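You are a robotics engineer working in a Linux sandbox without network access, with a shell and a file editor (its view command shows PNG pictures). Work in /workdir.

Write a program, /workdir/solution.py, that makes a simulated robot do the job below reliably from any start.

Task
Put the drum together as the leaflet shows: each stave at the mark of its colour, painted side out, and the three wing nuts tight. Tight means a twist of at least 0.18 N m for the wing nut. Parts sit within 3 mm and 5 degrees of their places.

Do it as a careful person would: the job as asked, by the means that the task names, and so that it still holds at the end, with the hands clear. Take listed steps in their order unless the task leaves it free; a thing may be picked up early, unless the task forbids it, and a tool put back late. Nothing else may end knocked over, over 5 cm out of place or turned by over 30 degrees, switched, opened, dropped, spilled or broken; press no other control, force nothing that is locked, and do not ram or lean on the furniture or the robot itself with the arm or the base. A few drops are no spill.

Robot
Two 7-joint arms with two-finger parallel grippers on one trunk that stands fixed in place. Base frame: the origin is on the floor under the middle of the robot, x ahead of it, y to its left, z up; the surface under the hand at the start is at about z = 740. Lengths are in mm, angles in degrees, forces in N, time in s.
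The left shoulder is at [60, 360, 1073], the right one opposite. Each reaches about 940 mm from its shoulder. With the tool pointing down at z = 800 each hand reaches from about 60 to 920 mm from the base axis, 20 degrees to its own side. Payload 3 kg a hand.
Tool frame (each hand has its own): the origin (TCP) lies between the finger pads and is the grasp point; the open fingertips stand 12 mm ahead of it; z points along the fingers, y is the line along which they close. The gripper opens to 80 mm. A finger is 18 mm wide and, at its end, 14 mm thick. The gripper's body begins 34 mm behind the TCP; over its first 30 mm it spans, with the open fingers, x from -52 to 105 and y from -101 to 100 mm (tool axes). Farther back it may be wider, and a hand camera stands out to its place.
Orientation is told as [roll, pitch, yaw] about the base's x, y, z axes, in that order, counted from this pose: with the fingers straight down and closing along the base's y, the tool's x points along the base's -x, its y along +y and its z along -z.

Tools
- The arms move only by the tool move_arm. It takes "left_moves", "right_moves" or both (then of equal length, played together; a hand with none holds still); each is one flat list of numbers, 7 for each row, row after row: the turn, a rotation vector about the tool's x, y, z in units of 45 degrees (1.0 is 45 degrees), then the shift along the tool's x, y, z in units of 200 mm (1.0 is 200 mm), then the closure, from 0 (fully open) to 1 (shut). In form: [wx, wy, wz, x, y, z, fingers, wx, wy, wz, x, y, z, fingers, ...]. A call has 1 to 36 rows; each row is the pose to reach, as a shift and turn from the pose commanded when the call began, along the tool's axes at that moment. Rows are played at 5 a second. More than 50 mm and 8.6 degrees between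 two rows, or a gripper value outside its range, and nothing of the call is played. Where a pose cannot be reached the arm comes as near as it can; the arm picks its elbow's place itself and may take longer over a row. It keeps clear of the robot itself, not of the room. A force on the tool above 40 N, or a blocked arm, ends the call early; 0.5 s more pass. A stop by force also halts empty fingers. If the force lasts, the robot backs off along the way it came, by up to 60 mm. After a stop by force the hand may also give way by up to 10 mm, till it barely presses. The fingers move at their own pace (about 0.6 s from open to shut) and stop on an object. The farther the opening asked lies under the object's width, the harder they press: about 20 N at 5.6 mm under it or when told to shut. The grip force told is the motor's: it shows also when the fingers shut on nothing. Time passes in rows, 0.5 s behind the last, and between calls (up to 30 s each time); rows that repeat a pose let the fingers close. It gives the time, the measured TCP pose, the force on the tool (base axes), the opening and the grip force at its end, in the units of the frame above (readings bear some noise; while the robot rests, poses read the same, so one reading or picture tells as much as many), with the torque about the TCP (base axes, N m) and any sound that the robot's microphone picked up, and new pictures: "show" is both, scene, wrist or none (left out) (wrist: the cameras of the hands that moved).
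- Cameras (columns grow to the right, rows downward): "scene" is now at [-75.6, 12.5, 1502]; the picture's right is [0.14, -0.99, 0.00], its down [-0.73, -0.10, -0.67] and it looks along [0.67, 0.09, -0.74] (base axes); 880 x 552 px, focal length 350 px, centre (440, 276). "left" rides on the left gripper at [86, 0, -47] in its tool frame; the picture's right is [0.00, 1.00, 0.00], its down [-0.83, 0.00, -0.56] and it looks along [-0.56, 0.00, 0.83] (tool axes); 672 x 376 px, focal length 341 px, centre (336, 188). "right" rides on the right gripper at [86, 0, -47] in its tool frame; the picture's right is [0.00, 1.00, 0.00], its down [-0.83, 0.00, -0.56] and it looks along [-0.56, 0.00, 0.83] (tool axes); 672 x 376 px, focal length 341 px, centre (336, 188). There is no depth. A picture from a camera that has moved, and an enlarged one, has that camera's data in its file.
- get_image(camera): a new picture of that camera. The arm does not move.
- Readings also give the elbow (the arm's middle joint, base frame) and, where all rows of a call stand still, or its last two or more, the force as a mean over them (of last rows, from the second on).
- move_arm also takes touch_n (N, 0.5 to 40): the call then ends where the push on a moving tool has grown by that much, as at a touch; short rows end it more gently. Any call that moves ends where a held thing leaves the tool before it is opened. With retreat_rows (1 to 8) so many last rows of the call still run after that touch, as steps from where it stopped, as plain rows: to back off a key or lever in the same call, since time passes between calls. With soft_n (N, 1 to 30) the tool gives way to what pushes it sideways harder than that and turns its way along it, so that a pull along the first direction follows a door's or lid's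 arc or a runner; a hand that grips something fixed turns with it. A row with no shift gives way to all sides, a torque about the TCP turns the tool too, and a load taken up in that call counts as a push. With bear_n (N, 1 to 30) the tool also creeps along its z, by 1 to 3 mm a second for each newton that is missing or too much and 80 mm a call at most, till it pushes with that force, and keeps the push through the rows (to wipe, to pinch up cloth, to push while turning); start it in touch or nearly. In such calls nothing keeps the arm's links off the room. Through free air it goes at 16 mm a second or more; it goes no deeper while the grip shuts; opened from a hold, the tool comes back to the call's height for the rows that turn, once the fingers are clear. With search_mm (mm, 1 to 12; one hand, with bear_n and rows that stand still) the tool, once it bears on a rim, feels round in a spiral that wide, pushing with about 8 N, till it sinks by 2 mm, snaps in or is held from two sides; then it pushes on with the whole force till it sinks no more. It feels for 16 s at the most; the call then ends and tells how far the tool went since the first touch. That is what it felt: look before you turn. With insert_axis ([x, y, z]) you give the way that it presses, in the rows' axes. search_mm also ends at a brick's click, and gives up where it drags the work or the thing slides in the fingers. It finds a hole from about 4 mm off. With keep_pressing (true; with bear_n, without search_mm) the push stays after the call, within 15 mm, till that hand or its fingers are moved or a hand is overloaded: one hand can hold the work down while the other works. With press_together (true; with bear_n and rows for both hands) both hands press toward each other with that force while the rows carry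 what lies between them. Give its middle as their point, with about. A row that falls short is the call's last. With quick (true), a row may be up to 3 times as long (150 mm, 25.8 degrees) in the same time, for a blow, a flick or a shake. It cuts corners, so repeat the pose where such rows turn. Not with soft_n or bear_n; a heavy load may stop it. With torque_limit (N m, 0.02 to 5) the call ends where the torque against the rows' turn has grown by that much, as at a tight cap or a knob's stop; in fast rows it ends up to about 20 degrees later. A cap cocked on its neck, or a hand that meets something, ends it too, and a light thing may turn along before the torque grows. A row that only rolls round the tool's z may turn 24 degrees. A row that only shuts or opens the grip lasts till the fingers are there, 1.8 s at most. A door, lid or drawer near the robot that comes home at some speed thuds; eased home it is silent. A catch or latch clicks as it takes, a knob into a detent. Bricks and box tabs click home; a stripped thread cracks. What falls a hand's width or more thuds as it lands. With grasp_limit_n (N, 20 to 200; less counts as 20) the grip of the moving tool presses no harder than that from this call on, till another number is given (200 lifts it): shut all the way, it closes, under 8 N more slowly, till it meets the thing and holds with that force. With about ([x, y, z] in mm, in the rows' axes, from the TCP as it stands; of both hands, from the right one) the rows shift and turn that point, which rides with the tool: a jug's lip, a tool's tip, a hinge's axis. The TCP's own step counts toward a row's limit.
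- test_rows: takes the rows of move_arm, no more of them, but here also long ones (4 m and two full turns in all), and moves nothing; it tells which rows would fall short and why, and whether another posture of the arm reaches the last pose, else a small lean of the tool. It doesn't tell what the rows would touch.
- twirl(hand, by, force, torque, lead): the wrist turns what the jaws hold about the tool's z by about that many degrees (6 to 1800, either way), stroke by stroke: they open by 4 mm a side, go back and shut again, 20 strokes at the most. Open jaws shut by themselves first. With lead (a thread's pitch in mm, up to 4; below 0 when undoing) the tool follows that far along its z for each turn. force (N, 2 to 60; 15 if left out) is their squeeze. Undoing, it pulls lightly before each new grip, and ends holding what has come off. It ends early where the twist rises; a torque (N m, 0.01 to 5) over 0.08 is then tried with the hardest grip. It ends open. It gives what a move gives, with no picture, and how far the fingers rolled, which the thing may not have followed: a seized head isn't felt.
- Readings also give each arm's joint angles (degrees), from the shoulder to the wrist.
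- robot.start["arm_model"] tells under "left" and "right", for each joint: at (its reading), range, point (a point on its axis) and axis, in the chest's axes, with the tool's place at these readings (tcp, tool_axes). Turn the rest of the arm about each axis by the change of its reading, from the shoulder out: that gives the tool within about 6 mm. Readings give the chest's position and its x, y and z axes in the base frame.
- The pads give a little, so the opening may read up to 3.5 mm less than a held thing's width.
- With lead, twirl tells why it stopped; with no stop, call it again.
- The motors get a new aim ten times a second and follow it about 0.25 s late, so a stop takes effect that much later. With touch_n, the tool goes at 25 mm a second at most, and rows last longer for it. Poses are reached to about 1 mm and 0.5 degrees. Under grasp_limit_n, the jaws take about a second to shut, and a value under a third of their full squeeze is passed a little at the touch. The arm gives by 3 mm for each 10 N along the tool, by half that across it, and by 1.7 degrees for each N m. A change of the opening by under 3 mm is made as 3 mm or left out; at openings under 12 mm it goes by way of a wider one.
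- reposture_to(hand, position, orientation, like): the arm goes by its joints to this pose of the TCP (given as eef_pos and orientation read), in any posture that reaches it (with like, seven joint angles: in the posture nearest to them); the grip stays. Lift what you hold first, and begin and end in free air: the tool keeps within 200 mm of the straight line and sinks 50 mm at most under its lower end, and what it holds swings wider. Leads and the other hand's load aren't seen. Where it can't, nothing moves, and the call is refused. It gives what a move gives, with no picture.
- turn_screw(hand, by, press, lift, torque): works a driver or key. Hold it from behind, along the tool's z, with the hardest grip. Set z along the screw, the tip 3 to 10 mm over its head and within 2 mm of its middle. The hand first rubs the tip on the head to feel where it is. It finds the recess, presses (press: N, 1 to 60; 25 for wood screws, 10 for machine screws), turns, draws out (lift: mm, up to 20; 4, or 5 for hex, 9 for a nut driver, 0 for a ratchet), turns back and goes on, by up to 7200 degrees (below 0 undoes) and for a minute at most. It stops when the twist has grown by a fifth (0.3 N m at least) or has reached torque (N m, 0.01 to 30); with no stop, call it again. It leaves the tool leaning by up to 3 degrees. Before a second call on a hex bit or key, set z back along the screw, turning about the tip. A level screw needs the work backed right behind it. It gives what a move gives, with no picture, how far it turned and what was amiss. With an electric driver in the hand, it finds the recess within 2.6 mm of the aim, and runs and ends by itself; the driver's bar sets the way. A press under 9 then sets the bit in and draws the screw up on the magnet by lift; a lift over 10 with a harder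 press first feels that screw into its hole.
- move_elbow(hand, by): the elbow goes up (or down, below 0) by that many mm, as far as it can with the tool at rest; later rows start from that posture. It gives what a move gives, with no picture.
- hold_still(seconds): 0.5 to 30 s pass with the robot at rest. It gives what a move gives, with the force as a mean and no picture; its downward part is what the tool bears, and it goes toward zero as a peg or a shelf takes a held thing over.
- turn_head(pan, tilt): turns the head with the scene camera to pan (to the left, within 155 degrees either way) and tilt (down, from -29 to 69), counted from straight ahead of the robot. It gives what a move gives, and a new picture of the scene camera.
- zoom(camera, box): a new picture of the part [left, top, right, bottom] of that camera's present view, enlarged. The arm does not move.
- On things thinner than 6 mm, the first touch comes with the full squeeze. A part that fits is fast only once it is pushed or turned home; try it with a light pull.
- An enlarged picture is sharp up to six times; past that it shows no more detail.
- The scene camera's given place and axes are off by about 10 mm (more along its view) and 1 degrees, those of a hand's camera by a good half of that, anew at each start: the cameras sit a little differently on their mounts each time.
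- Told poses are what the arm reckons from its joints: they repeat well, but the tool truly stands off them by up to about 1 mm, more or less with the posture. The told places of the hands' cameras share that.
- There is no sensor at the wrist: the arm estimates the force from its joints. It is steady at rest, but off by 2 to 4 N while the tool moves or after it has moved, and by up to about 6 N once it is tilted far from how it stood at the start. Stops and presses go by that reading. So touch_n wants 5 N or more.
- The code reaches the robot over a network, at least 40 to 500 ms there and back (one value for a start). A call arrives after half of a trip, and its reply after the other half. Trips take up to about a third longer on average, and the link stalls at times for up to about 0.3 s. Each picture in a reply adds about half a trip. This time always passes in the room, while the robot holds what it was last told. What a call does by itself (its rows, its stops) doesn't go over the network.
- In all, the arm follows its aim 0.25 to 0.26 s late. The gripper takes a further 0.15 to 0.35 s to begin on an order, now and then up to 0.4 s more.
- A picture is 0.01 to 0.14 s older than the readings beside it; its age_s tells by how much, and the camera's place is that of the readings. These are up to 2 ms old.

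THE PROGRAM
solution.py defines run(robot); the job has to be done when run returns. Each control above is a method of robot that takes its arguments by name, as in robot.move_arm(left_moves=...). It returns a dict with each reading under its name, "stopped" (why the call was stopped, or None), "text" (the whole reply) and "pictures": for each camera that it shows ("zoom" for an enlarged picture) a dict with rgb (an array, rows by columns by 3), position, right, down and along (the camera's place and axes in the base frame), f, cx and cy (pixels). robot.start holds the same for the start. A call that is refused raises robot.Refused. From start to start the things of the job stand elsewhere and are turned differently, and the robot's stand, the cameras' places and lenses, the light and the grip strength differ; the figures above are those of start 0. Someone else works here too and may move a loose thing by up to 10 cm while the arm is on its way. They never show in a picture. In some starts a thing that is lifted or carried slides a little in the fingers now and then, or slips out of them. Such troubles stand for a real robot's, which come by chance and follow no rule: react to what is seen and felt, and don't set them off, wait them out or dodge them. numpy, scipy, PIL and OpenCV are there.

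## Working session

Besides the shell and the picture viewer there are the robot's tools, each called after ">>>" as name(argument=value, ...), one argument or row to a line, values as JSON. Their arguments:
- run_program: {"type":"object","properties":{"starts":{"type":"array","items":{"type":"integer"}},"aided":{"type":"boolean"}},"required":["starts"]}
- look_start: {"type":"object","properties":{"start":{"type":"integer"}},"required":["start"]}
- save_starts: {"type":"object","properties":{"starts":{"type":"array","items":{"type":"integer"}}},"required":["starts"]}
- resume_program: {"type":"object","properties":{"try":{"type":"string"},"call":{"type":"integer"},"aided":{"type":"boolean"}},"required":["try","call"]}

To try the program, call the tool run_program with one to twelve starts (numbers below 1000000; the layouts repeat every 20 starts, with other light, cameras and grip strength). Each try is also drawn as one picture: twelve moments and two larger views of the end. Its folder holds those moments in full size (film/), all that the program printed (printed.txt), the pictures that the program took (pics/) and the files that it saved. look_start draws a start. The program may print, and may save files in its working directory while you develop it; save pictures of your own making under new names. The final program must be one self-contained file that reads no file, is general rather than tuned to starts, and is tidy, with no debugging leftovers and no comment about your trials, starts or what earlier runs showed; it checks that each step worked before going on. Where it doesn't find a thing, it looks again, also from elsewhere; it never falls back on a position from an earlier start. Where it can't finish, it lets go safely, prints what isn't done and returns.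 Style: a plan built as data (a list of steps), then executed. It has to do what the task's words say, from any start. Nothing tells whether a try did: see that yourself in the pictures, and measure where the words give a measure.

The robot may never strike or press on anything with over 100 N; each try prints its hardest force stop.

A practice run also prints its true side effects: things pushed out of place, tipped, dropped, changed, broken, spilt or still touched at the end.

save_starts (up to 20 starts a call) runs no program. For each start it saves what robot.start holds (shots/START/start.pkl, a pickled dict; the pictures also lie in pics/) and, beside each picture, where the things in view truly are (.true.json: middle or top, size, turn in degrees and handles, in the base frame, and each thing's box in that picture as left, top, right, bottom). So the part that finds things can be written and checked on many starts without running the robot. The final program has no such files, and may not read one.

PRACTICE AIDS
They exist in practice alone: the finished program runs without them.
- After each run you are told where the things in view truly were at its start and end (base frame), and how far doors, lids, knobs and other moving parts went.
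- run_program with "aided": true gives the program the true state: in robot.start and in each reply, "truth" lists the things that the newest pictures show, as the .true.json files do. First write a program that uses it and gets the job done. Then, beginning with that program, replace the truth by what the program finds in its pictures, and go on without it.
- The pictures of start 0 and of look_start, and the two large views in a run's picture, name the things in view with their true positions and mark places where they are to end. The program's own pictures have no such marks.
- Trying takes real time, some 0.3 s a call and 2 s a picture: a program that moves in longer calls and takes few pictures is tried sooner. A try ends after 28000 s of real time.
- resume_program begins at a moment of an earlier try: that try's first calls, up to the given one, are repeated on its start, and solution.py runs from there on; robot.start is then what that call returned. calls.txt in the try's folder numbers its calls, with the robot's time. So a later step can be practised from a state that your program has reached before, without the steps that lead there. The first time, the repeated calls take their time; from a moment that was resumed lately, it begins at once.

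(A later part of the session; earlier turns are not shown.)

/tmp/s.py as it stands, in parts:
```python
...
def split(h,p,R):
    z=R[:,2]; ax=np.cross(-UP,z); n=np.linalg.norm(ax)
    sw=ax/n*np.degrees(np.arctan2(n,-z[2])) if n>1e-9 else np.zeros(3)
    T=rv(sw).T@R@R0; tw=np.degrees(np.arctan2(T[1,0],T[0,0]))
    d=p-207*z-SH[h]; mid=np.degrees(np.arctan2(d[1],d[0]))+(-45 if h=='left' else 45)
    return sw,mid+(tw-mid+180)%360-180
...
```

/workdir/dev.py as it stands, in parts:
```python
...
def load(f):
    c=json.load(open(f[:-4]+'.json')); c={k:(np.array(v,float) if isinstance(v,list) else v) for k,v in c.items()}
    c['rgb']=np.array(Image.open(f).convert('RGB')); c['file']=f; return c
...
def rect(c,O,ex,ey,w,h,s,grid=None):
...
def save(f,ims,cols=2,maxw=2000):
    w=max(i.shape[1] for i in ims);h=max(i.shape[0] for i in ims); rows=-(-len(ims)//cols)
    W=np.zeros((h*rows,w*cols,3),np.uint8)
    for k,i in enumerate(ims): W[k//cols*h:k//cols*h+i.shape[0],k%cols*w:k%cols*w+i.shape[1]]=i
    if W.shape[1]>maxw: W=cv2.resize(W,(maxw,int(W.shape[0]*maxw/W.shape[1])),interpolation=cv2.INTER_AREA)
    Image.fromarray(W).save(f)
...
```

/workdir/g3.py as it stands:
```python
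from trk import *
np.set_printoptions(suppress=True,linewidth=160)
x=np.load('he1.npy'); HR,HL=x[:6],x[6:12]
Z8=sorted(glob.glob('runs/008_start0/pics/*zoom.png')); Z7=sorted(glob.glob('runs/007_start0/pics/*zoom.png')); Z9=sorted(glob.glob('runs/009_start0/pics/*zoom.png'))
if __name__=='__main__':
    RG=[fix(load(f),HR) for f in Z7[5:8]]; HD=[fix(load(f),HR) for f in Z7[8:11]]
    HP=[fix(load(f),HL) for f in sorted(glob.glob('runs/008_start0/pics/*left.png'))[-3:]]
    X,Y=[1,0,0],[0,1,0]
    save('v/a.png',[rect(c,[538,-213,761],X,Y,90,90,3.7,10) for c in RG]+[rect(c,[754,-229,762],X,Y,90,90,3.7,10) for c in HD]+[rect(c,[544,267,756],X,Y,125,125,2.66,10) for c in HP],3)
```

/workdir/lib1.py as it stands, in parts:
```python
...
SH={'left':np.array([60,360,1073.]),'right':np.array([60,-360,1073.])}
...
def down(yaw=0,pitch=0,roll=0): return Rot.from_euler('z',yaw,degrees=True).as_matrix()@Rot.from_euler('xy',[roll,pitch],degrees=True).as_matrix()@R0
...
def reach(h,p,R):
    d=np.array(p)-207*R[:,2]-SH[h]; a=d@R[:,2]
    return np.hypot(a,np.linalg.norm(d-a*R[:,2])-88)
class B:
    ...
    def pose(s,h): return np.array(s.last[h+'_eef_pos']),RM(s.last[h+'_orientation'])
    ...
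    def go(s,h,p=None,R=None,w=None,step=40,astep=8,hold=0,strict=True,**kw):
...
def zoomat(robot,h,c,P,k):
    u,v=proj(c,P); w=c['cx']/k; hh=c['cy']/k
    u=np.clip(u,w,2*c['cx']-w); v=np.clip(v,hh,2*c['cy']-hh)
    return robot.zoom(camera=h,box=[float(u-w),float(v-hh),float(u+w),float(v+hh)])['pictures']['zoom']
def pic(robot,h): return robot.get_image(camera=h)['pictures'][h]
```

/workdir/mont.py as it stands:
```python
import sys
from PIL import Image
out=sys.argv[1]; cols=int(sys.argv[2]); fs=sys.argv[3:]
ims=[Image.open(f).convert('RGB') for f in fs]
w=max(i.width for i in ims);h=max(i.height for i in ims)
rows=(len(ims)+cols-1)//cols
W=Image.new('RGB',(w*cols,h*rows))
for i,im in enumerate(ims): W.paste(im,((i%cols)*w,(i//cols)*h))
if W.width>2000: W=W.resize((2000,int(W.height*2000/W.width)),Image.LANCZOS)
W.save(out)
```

View /workdir/v/a.png

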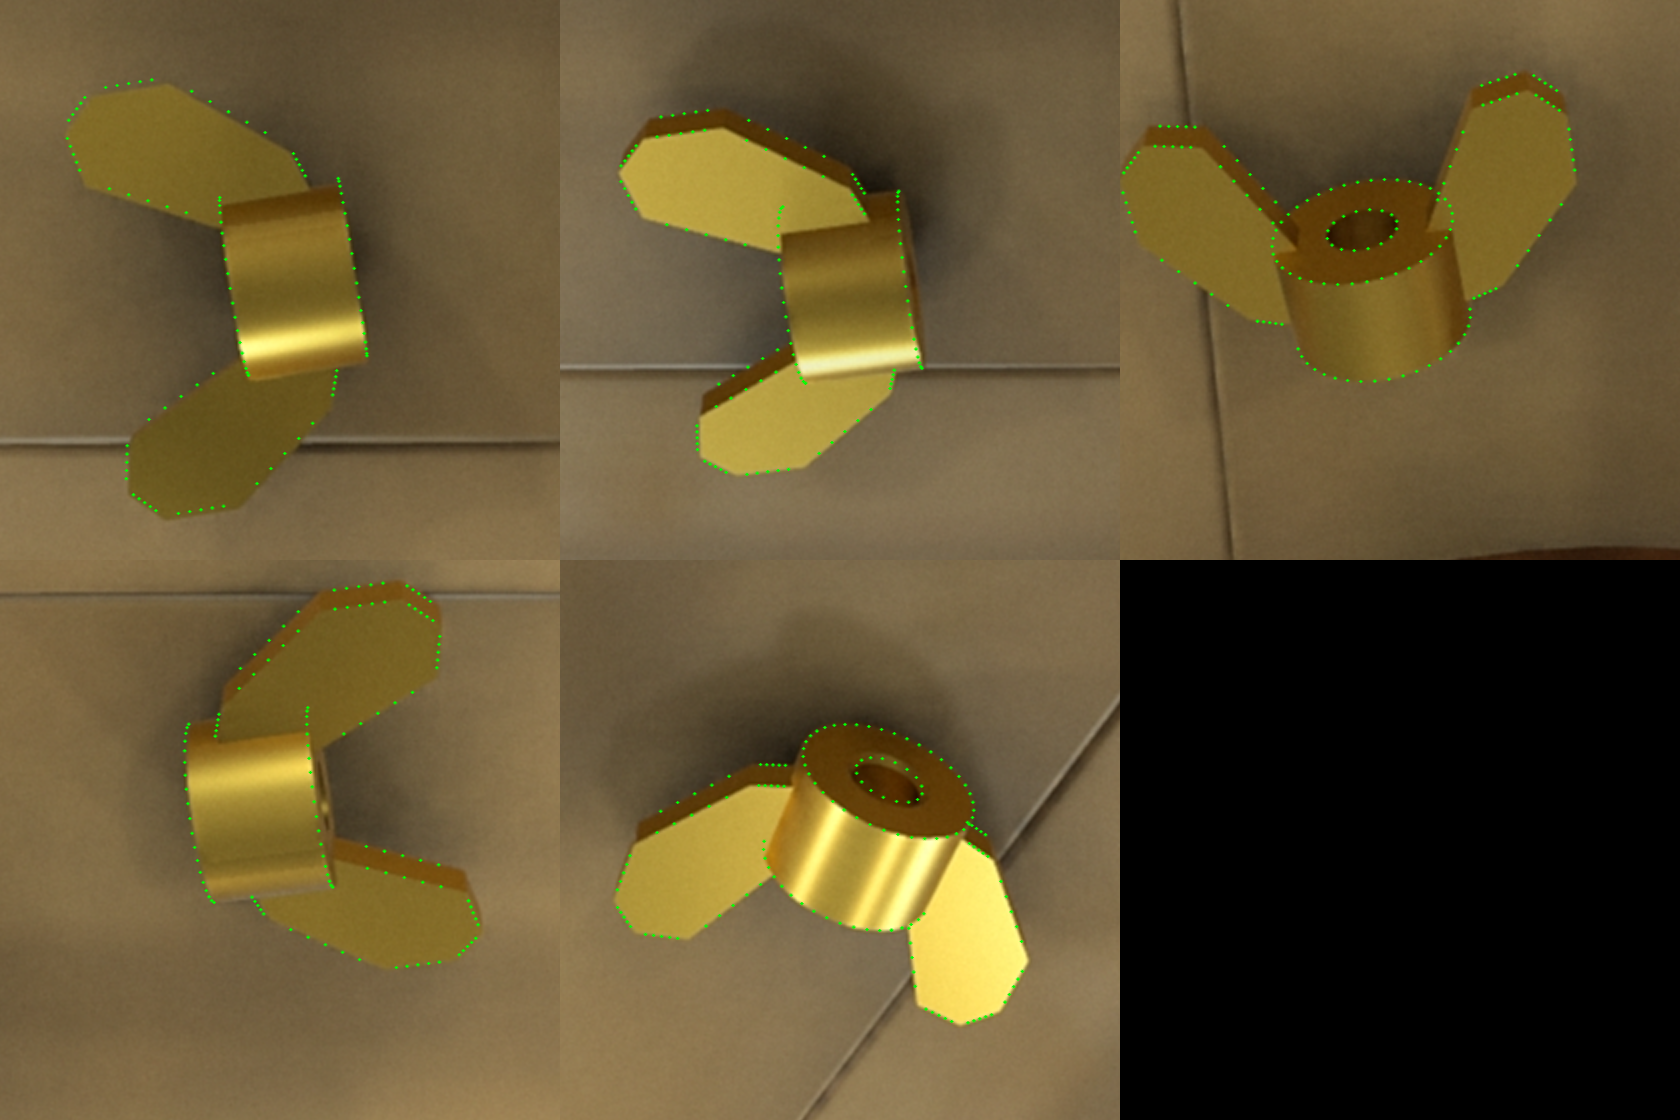

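View /workdir/v/b.png

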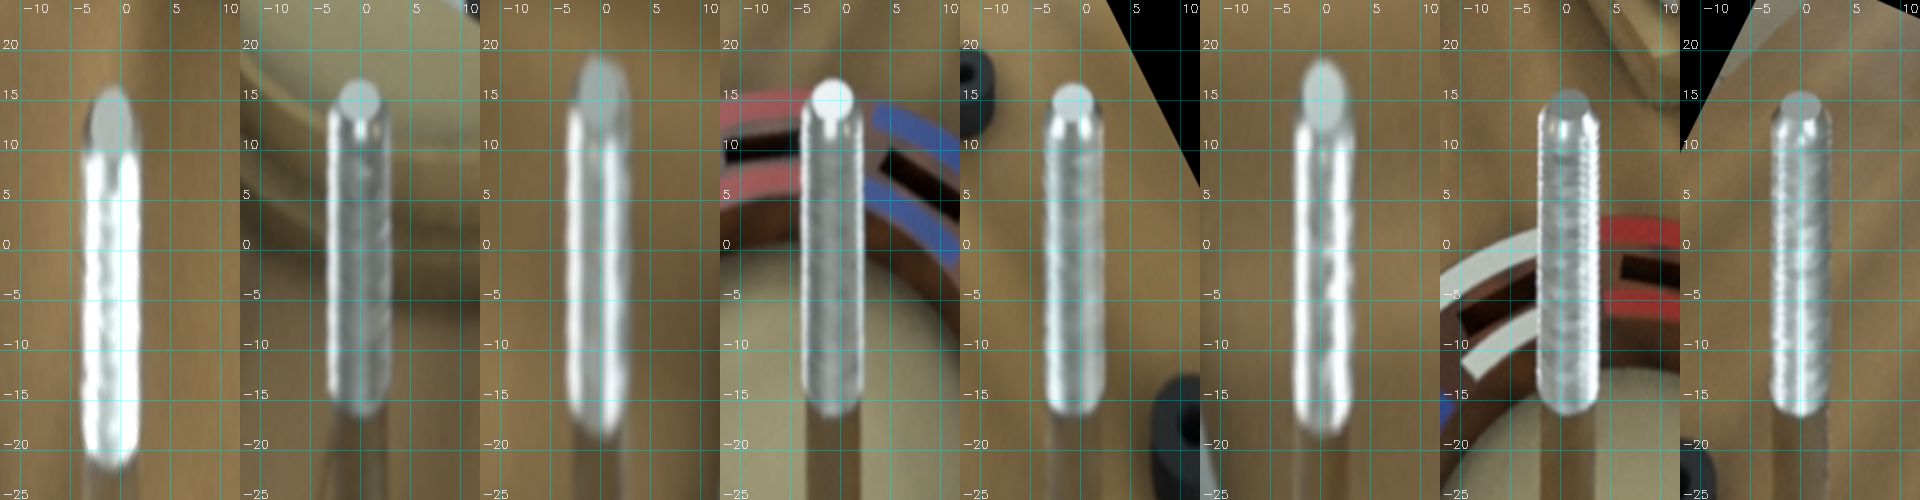

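```bash
cd /workdir; cat > g6.py <<'E'
exec(open('g3.py').read().split('if __name__')[0])
V=[fix(load(f),HL) for f in Z9[-7:-1]]
O=[450,-61,1050.3]
save('v/a.png',[rect(V[0],O,[-1,0,0],[0,0,1],125,125,3.8,10),rect(V[2],O,[-1,0,0],[0,0,1],125,125,3.8,10),rect(V[1],[450,-61+30,1050.3],[-1,0,0],[0,0,1],40,40,11.8,5),rect(V[3],[450,-61+9,1050.3],[-1,0,0],[0,0,1],45,40,10.5,5)],2)
E
python3 g6.py
```

```text
(no output)
```

View /workdir/v/a.png

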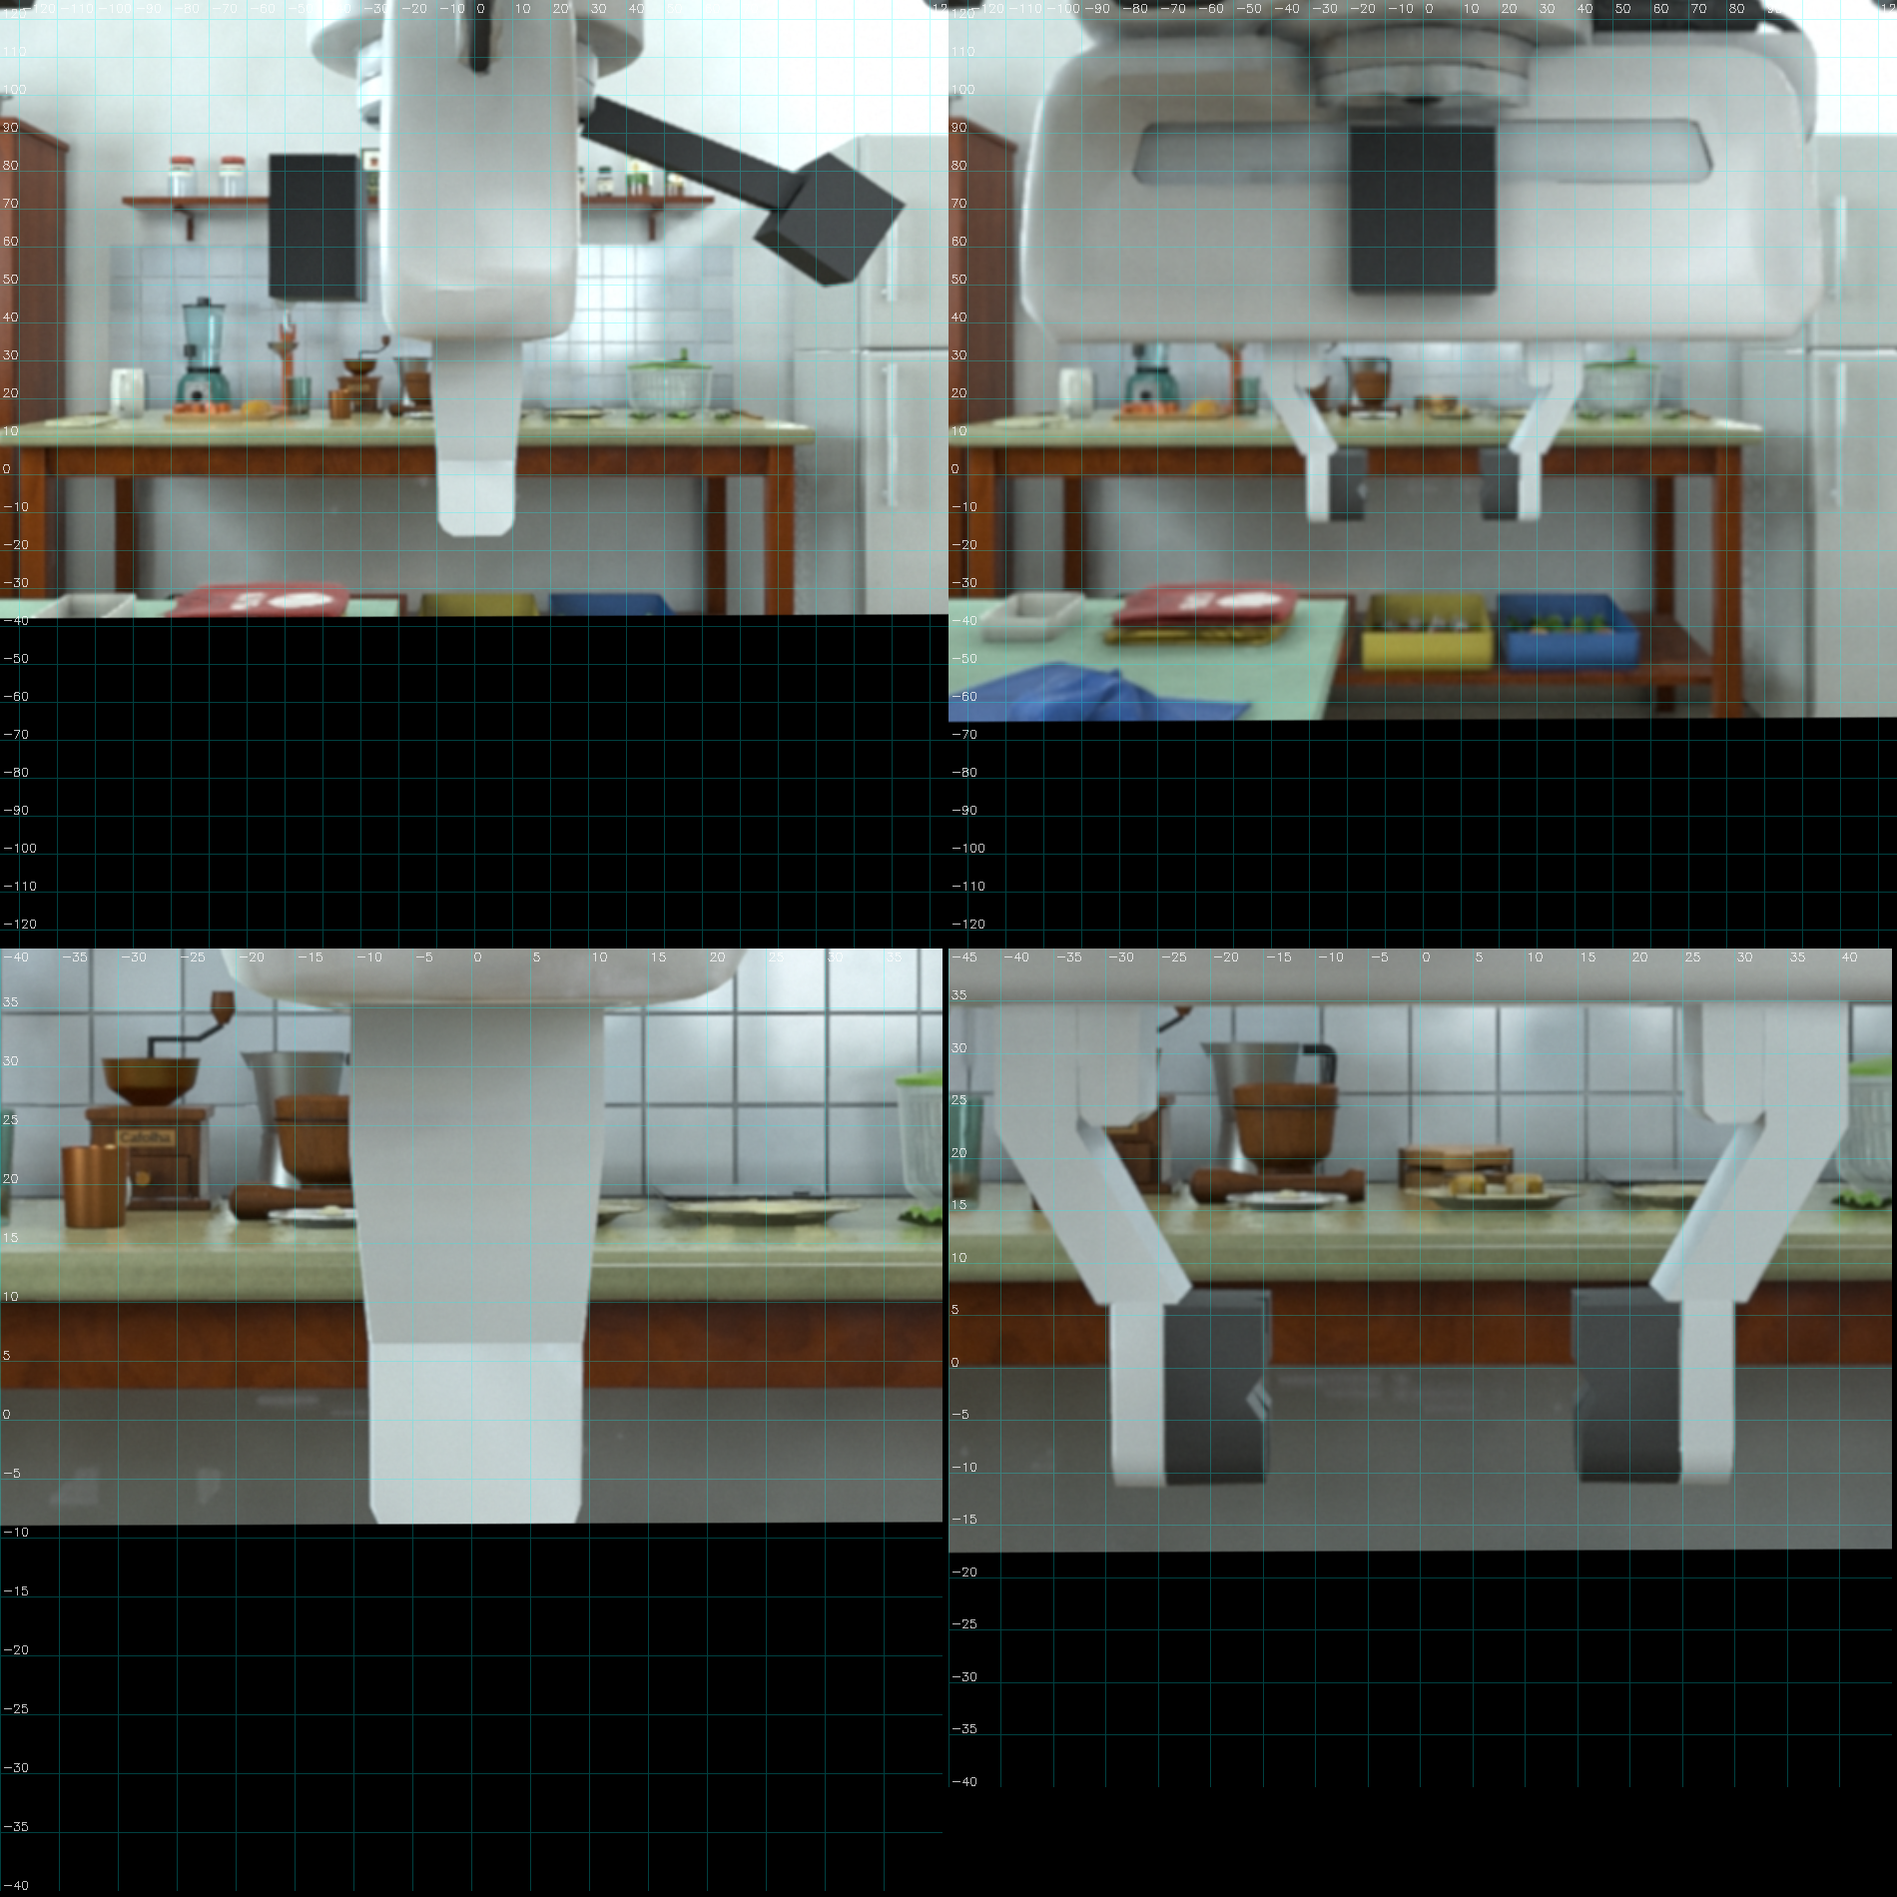

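```bash
cd /workdir; cat >> lib1.py <<'E'
def pol(r,a,z=0): return np.array([r*np.cos(np.radians(a)),r*np.sin(np.radians(a)),z])
def exact(b,h,p,R,**kw):
    b.go(h,p,R,hold=2,**kw)
    for _ in range(2):
        q,Q=b.pose(h); e=np.array(p)-q; E=R@Q.T
        if np.linalg.norm(e)<.25: break
        b.go(h,b.cmd[h][0]+e,E@b.cmd[h][1],hold=2)
def rel(b,h,d,**kw): return b.go(h,b.cmd[h][0]+np.array(d,float),**kw)
def okyaw(h,p,yaw):
    R=down(yaw); t=split(h,p,R)[1]; d=p-SH[h]; a=np.degrees(np.arctan2(d[1],d[0])); return abs(t-a-(-45 if h=='left' else 45))
E
cat lib1.py > solution.py; cat >> solution.py <<'E'
def run(robot):
    b=B(robot); h='left'
    b.go('right',[400,-550,1100])
    C=np.array([629.4,6.1,886.4]); K=np.array([756.8,255.9,880]); ra=1.45
    col=dict(red=[(-1,1),(0,-1),(1,0)],white=[(-1,-1),(0,0),(1,1)],blue=[(-1,0),(0,1),(1,-1)])
    for name,a0 in (('red',60),('white',100),('blue',20)):
      for k,(i,j) in enumerate(col[name]):
        a=a0+120*k; S=K+pol(46*i,ra)+pol(78*j,ra+90); D=C+pol(63.4,a)
        s=min((-90,90),key=lambda s:max(okyaw(h,S,ra+s),okyaw(h,D,a+180+s)))
        t=-12 if name=='red' else 0
        Rg=down(ra+s,t); Rp=down(a+180+s,t)
        print(name,a,s,reach(h,S+[0,0,135],Rg),reach(h,D+[0,0,140],Rp))
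        b.go(h,S+[0,0,130],Rg,w=26)
        exact(b,h,S+[0,0,25],Rg)
        if k==0: pic(robot,h)
        rel(b,h,[0,0,-29],step=15,hold=1); b.go(h,w=0,hold=3)
        if k==0: pic(robot,h)
        rel(b,h,[0,0,20],step=8); rel(b,h,[0,0,120])
        b.go(h,[600,220,1090]); b.go(h,[600,150,1090],Rp);  b.go(h,[D[0]-10,D[1]+10,1080],Rp)
        b.go(h,D+pol(6,a)+[0,0,140]); b.go(h,D+pol(6,a)+[0,0,14],step=25)
        exact(b,h,D+[0,0,12],Rp)
        c=pic(robot,h); zoomat(robot,h,c,D-[0,0,115],4)
        if k==0:
            c=pic(robot,'scene'); zoomat(robot,'scene',c,D-[0,0,80],6)
        rel(b,h,[0,0,-20],step=4,touch_n=7); print('DEPTH',b.pose(h)[0]-D)
        b.go(h,w=24,hold=3); rel(b,h,[0,0,100],step=25)
        b.go(h,[600,200,1030])
    b.go(h,[400,550,1100],down())
    c=pic(robot,'scene'); zoomat(robot,'scene',c,C-[0,0,40],4)
E
```

```text
(no output)
```

>>> run_program(
  starts=[0],
)

```text
start 0: the program ran to its end; ended at 333 s after 216 calls; force stops 0; side effects: none; picture: runs/010_start0/film.png
truly, at the start (base frame, mm): drum base middle [644.0, 5.0, 840.0], turned -90.0 degrees; red stave middle [709.0, 332.0, 814.0], turned -89.0 degrees; white stave middle [757.0, 255.0, 814.0], turned -89.0 degrees; blue stave middle [805.0, 179.0, 814.0], turned -89.0 degrees; red stave middle [759.0, 177.0, 814.0], turned -89.0 degrees; white stave middle [801.0, 335.0, 814.0], turned -89.0 degrees; blue stave middle [711.0, 254.0, 814.0], turned -89.0 degrees; red stave middle [803.0, 257.0, 814.0], turned -89.0 degrees; white stave middle [713.0, 176.0, 814.0], turned -89.0 degrees; blue stave middle [755.0, 333.0, 814.0], turned -89.0 degrees; bearing ring middle [538.0, -213.0, 750.0], turned -95.0 degrees; drum head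 middle [754.0, -229.0, 751.0], turned -95.0 degrees; tension hoop middle [544.0, 267.0, 748.0], turned -60.0 degrees; buffer middle [421.0, -178.0, 746.0], turned -21.0 degrees; buffer middle [482.0, 12.0, 746.0], turned -109.0 degrees; buffer middle [474.0, -97.0, 746.0], turned 31.0 degrees
truly, at the end (base frame, mm): drum base middle [644.0, 5.0, 840.0], turned -90.0 degrees; red stave middle [662.0, 61.0, 820.0], turned 150.0 degrees; white stave middle [627.0, -5.0, 782.0], turned -64.0 degrees; blue stave middle [606.0, -127.0, 768.0], turned -11.0 degrees; red stave middle [563.0, 5.0, 820.0], turned -91.0 degrees; white stave middle [691.0, -18.0, 820.0], turned 69.0 degrees; blue stave middle [696.0, 29.0, 820.0], turned 110.0 degrees; red stave middle [696.0, -110.0, 770.0], turned 30.0 degrees; white stave middle [619.0, 69.0, 820.0], turned -169.0 degrees; blue stave middle [580.0, 46.0, 820.0], turned -130.0 degrees; bearing ring middle [538.0, -213.0, 750.0], turned -95.0 degrees; drum head middle [754.0, -229.0, 751.0], turned -95.0 degrees; tension hoop middle [544.0, 267.0, 748.0], turned -60.0 degrees; buffer middle [421.0, -178.0, 746.0], turned -21.0 degrees; buffer middle [482.0, 12.0, 746.0], turned -109.0 degrees; buffer middle [474.0, -97.0, 746.0], turned 31.0 degrees
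1, -8, 114, 0, 64, -74] []
[ 600.  150. 1090.] left t 312.2 at [599.6, 150.2, 1089.9] [-0.3, 0.2, -10.5] F [0.5, 1.6, -0.4] M [-0.18, -0.17, 0.2] w 10.5 20.0 q [27, 5, -6, 110, 1, 66, 10] []
[ 608.4  -46.3 1080. ] left t 313.9 at [607.1, -46.1, 1080.4] [-0.3, 0.0, -10.2] F [0.6, 0.9, -0.4] M [-0.11, -0.12, 0.16] w 10.5 19.8 q [38, 24, -2, 84, 1, 72, 26] []
[ 617.3  -62.2 1026.4] left t 315.0 at [616.4, -62.4, 1027.2] [-0.3, 0.0, -10.3] F [1.7, 1.8, -0.5] M [-0.23, 0.02, 0.22] w 10.5 19.9 q [38, 29, -1, 84, 1, 67, 26] []
[617.3 -62.2 900.4] left t 317.0 at [616.4, -63.0, 901.0] [-0.3, 0.0, -10.2] F [0.5, 0.8, 0.2] M [-0.19, 0.0, 0.12] w 10.5 19.8 q [38, 37, -1, 91, 1, 52, 26] []
[618.4 -56.3 898.4] left t 318.3 at [616.9, -56.9, 898.8] [-0.3, 0.1, -10.2] F [1.0, 1.5, -0.8] M [-0.25, 0.07, 0.11] w 10.5 20.6 q [37, 36, -1, 92, 1, 52, 26] ['left_mean force: [1.05, 1.45, -1.01]', 'right_mean force: [0.27, -0.05, 4.08]']
[619.9 -55.8 898. ] left t 319.6 at [618.9, -55.8, 898.6] [0.2, 0.2, -10.2] F [0.8, 1.2, 0.3] M [-0.33, 0.01, 0.06] w 10.5 20.1 q [37, 37, -1, 91, 1, 52, 26] ['left_mean force: [0.73, 1.37, 0.19]', 'right_mean force: [0.06, 0.15, 3.91]']
[619.4 -56.3 897.8] left t 320.9 at [618.2, -56.9, 898.2] [-0.1, -0.1, -9.9] F [1.5, 0.8, 1.1] M [-0.25, 0.15, 0.11] w 10.5 20.1 q [38, 37, -1, 91, 1, 52, 26] ['left_mean force: [1.28, 1.0, 0.76]', 'right_mean force: [-0.03, 0.44, 4.16]']
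[619.4 -56.3 877.8] left t 323.0 at [618.8, -56.9, 894.5] [0.0, -0.1, -9.8] F [2.0, 1.4, -0.5] M [-0.24, 0.22, 0.09] w 10.5 20.7 q [37, 37, -1, 91, 1, 51, 26] ["stopped in row 4 (left hand): the force on the tool changed by as much as was asked; the commanded pose now lies on the row's line, as far along as the tool got"]
DEPTH [ 0.40929446 -0.56318846  8.1       ]
[618.8 -56.9 894.5] left t 324.6 at [617.9, -56.8, 894.6] [0.0, -0.1, -9.9] F [1.3, 1.5, 0.2] M [-0.24, 0.24, 0.05] w 24.3 0.1 q [38, 37, -1, 92, 1, 51, 27] ['left_mean force: [1.45, 1.43, 0.06]', 'right_mean force: [-0.47, 0.5, 4.12]']
[618.8 -56.9 994.5] left t 326.1 at [617.8, -56.6, 994.0] [0.0, -0.1, -9.9] F [1.4, 1.2, -1.2] M [-0.14, -0.04, 0.04] w 24.3 0.1 q [37, 30, -1, 88, 0, 62, 27] []
[ 600.  200. 1030.] left t 328.2 at [598.8, 200.3, 1029.5] [-0.2, -0.2, -9.9] F [0.7, 1.4, -1.3] M [-0.1, -0.16, 0.12] w 24.3 0.0 q [23, 5, -7, 119, 1, 56, 6] []
[ 400.  550. 1100.] left t 331.9 at [399.9, 550.0, 1097.5] [-0.3, 0.0, 0.0] F [2.3, 0.9, 0.5] M [-0.13, 0.09, 0.15] w 24.3 0.1 q [2, -33, -28, 143, -16, 68, -16] []
```

```bash
cd /workdir; grep -B2 -E "DEPTH" runs/010_start0/printed.txt | cut -c1-170; grep -E "^(red|white|blue)" runs/010_start0/printed.txt;  sed -n 2,14p runs/010_start0/printed.txt | cut -c1-170; P=(runs/010_start0/pics/*left*.png); Z=(runs/010_start0/pics/*zoom*.png); python3 mont.py v/a.png 3 ${P[@]:1:3} ${Z[@]:0:9}
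```

```text
[660.5  61.1 897.8] left t 31.2 at [660.8, 61.0, 898.0] [-0.1, -12.5, 150.3] F [0.5, 1.5, 0.3] M [-0.01, -0.1, 0.15] w 10.5 19.8 q [16, 40, 14, 84, -10, 69, -178] ['left_
[660.5  61.1 877.8] left t 34.4 at [661.6, 60.5, 882.1] [-0.1, -12.5, 150.3] F [0.3, 1.5, 1.5] M [-0.28, -0.18, 0.36] w 10.5 20.2 q [16, 42, 14, 84, -10, 68, -177] ["stop
DEPTH [ 0.5       -0.5060106 -4.3      ]
--
[566.9   5.3 898.1] left t 64.5 at [566.1, 5.8, 897.9] [0.0, -11.7, -89.7] F [0.7, 2.0, 0.0] M [-0.17, 0.05, 0.23] w 10.5 20.0 q [24, 23, 10, 117, 10, 34, -65] ['left_mea
[566.9   5.3 878.1] left t 67.1 at [566.6, 5.3, 881.8] [0.0, -11.7, -89.7] F [0.1, 1.5, -0.3] M [-0.15, -0.06, 0.21] w 10.5 19.7 q [24, 25, 10, 117, 10, 32, -65] ["stoppe
DEPTH [ 0.6 -0.8 -4.6]
--
[661.7 -49.  898.7] left t 99.9 at [660.5, -48.3, 898.2] [-0.1, -12.4, 30.0] F [0.7, 0.9, 0.2] M [-0.02, -0.05, 0.23] w 10.5 20.0 q [28, 40, 11, 87, -24, 50, 80] ['left_m
[661.7 -49.  878.7] left t 101.9 at [660.7, -49.8, 893.6] [-0.1, -11.9, 29.9] F [-1.0, 0.9, 1.3] M [-0.28, 0.06, 0.15] w 10.5 20.2 q [28, 41, 11, 87, -24, 50, 80] ["stopp
DEPTH [-0.4       -0.9939894  7.2      ]
--
[617.9  67.8 898.4] left t 136.3 at [618.6, 68.8, 898.4] [0.2, -0.1, -169.8] F [0.5, 1.5, -0.3] M [-0.17, 0.07, 0.03] w 10.5 20.0 q [7, 28, 22, 109, -14, 46, -133] ['left
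[617.9  67.8 878.4] left t 139.5 at [619.0, 68.2, 882.0] [0.1, 0.0, -169.8] F [1.7, 1.6, 0.6] M [-0.14, -0.02, 0.04] w 10.5 19.7 q [7, 30, 22, 109, -15, 44, -133] ["stopp
DEPTH [ 0.60929446 -0.33681154 -4.4       ]
--
[579.1 -34.4 886.1] left t 171.0 at [582.3, -35.0, 903.0] [0.4, -0.3, -49.9] F [0.5, 3.4, 29.3] M [-0.09, -0.2, 0.15] w 10.0 20.2 q [20, 31, 19, 103, -13, 48, -5] ['left_
[579.1 -34.4 866.1] left t 172.9 at [580.5, -34.5, 892.3] [-0.1, 0.5, -49.9] F [1.0, 0.0, 3.2] M [-0.18, -0.13, 0.14] w 10.5 20.1 q [20, 32, 18, 103, -13, 48, -5] ["stopp
DEPTH [-0.33278231  0.15273445  5.9       ]
--
[691.  -15.9 900. ] left t 210.8 at [689.2, -15.0, 899.1] [0.0, -0.2, -110.0] F [1.0, 1.3, -0.4] M [-0.27, -0.09, -0.01] w 10.5 19.7 q [25, 44, 8, 80, -6, 57, -76] ['left
[691.  -15.9 880. ] left t 213.1 at [689.6, -15.9, 881.8] [0.1, 0.0, -110.0] F [1.4, 0.8, 5.2] M [-0.29, 0.09, 0.24] w 10.5 20.3 q [25, 45, 8, 79, -6, 56, -76] []
DEPTH [ 0.62348784 -0.31592291 -4.6       ]
--
[691.2  27.5 899.4] left t 252.3 at [689.2, 27.9, 898.9] [0.0, -0.1, -70.0] F [0.3, 1.2, -0.5] M [-0.12, -0.04, 0.12] w 10.5 20.3 q [30, 39, -3, 87, 3, 54, -44] ['left_me
[691.2  27.5 879.4] left t 255.2 at [689.9, 27.3, 881.6] [0.1, -0.1, -70.0] F [1.6, 2.2, 4.6] M [-0.15, 0.03, -0.02] w 10.5 20.3 q [30, 41, -3, 87, 2, 52, -44] []
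DEPTH [ 0.92348784 -0.48407709 -4.8       ]
--
[582.8  46.1 898.7] left t 286.4 at [581.1, 46.8, 898.3] [0.0, 0.0, -130.0] F [-0.4, 1.5, -0.2] M [-0.22, -0.2, 0.1] w 10.5 20.4 q [29, 23, 2, 114, -1, 43, -98] ['left_me
[582.8  46.1 878.7] left t 289.0 at [581.9, 46.9, 882.0] [0.0, 0.0, -130.0] F [1.2, 1.8, 0.6] M [-0.22, -0.09, 0.15] w 10.5 20.5 q [29, 25, 2, 114, -2, 41, -98] ["stopped
DEPTH [ 1.06721769  0.04726555 -4.4       ]
--
[619.4 -56.3 897.8] left t 320.9 at [618.2, -56.9, 898.2] [-0.1, -0.1, -9.9] F [1.5, 0.8, 1.1] M [-0.25, 0.15, 0.11] w 10.5 20.1 q [38, 37, -1, 91, 1, 52, 26] ['left_mean
[619.4 -56.3 877.8] left t 323.0 at [618.8, -56.9, 894.5] [0.0, -0.1, -9.8] F [2.0, 1.4, -0.5] M [-0.24, 0.22, 0.09] w 10.5 20.7 q [37, 37, -1, 91, 1, 51, 26] ["stopped i
DEPTH [ 0.40929446 -0.56318846  8.1       ]
red 60 -90 578.1711664730078 651.9202822294258
red 180 -90 639.0578182468074 527.0335096415356
red 300 -90 671.3689185711495 639.0812229729587
white 100 -90 608.5417496903526 565.1229503950925
white 220 -90 634.2824325879452 587.7752503804442
white 340 90 670.0096505440114 664.2384844213948
blue 20 90 590.3840712998293 643.6290659688005
blue 140 -90 625.3280689406246 543.9124930597753
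blue 260 -90 694.5865212866945 629.3024822837765
red 60 -90 578.1711664730078 651.9202822294258
[ 708.8  332.7 1010. ] left t 6.9 at [709.4, 332.5, 1011.1] [-0.2, -12.2, -88.7] F [-0.1, 0.8, -0.2] M [-0.03, -0.35, 0.13] w 26.5 0.0 q [0, 21, 0, 100, 14, 60, -96] []
[708.8 332.7 905. ] left t 8.6 at [709.6, 332.6, 904.9] [-0.2, -12.2, -88.4] F [0.6, -0.3, 0.0] M [0.09, -0.13, 0.01] w 26.5 0.0 q [-1, 29, 1, 104, 16, 48, -99] ['left_me
[708.1 332.8 905.1] left t 9.9 at [708.3, 332.5, 905.0] [0.3, -11.7, -88.5] F [0.4, 0.5, -0.6] M [0.07, -0.09, -0.03] w 26.5 0.0 q [-1, 28, 1, 105, 15, 47, -99] ['left_me
[708.6 333.  905.1] left t 11.2 at [709.2, 333.2, 905.1] [0.0, -12.0, -88.9] F [0.8, -0.5, 0.6] M [0.11, -0.09, -0.01] w 26.5 0.1 q [-1, 29, 1, 104, 16, 48, -100] ['left_
[708.6 333.  876.1] left t 12.8 at [708.9, 332.5, 875.9] [0.0, -12.0, -88.9] F [1.0, 0.5, 0.9] M [0.08, 0.04, 0.19] w 26.5 0.1 q [-1, 31, 2, 104, 16, 45, -100] []
[708.6 333.  876.1] left t 14.7 at [708.9, 332.4, 875.9] [0.0, -12.0, -88.9] F [0.9, 0.2, 0.9] M [0.07, 0.08, 0.2] w 10.5 19.6 q [-1, 31, 2, 104, 16, 45, -100] ['left_mea
[708.6 333.  896.1] left t 16.2 at [708.7, 332.5, 895.8] [0.0, -12.0, -88.9] F [0.2, 0.1, -0.3] M [-0.05, -0.03, 0.16] w 10.5 20.2 q [-1, 30, 1, 104, 16, 47, -100] []
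[ 708.6  333.  1016.1] left t 17.5 at [708.9, 332.6, 1015.9] [-0.1, -12.0, -88.9] F [0.8, 1.1, -1.5] M [0.04, -0.13, 0.13] w 10.5 20.2 q [-2, 20, 1, 100, 13, 61, -96] []
[ 600.  220. 1090.] left t 19.2 at [599.6, 219.9, 1090.2] [0.0, -12.0, -88.8] F [0.5, 1.3, -1.8] M [-0.2, 0.01, 0.08] w 10.5 20.4 q [5, 0, 6, 117, 13, 61, -84] []
[ 600.  150. 1090.] left t 23.1 at [599.8, 149.9, 1090.0] [0.1, -11.8, 150.3] F [0.7, 0.9, -0.2] M [0.02, -0.1, 0.09] w 10.5 19.9 q [8, 12, 15, 98, -4, 82, -185] []
[ 651.1   71.  1080. ] left t 24.4 at [651.3, 71.1, 1080.4] [0.0, -11.8, 150.2] F [0.1, 1.1, 0.5] M [-0.19, -0.23, 0.24] w 10.5 20.6 q [16, 29, 14, 76, -7, 88, -180] []
[ 664.1   66.2 1026.4] left t 25.5 at [664.1, 65.6, 1026.6] [0.0, -11.8, 150.2] F [-0.1, 0.2, 0.4] M [-0.18, -0.11, 0.07] w 10.5 20.0 q [16, 33, 14, 77, -8, 83, -180] []
```

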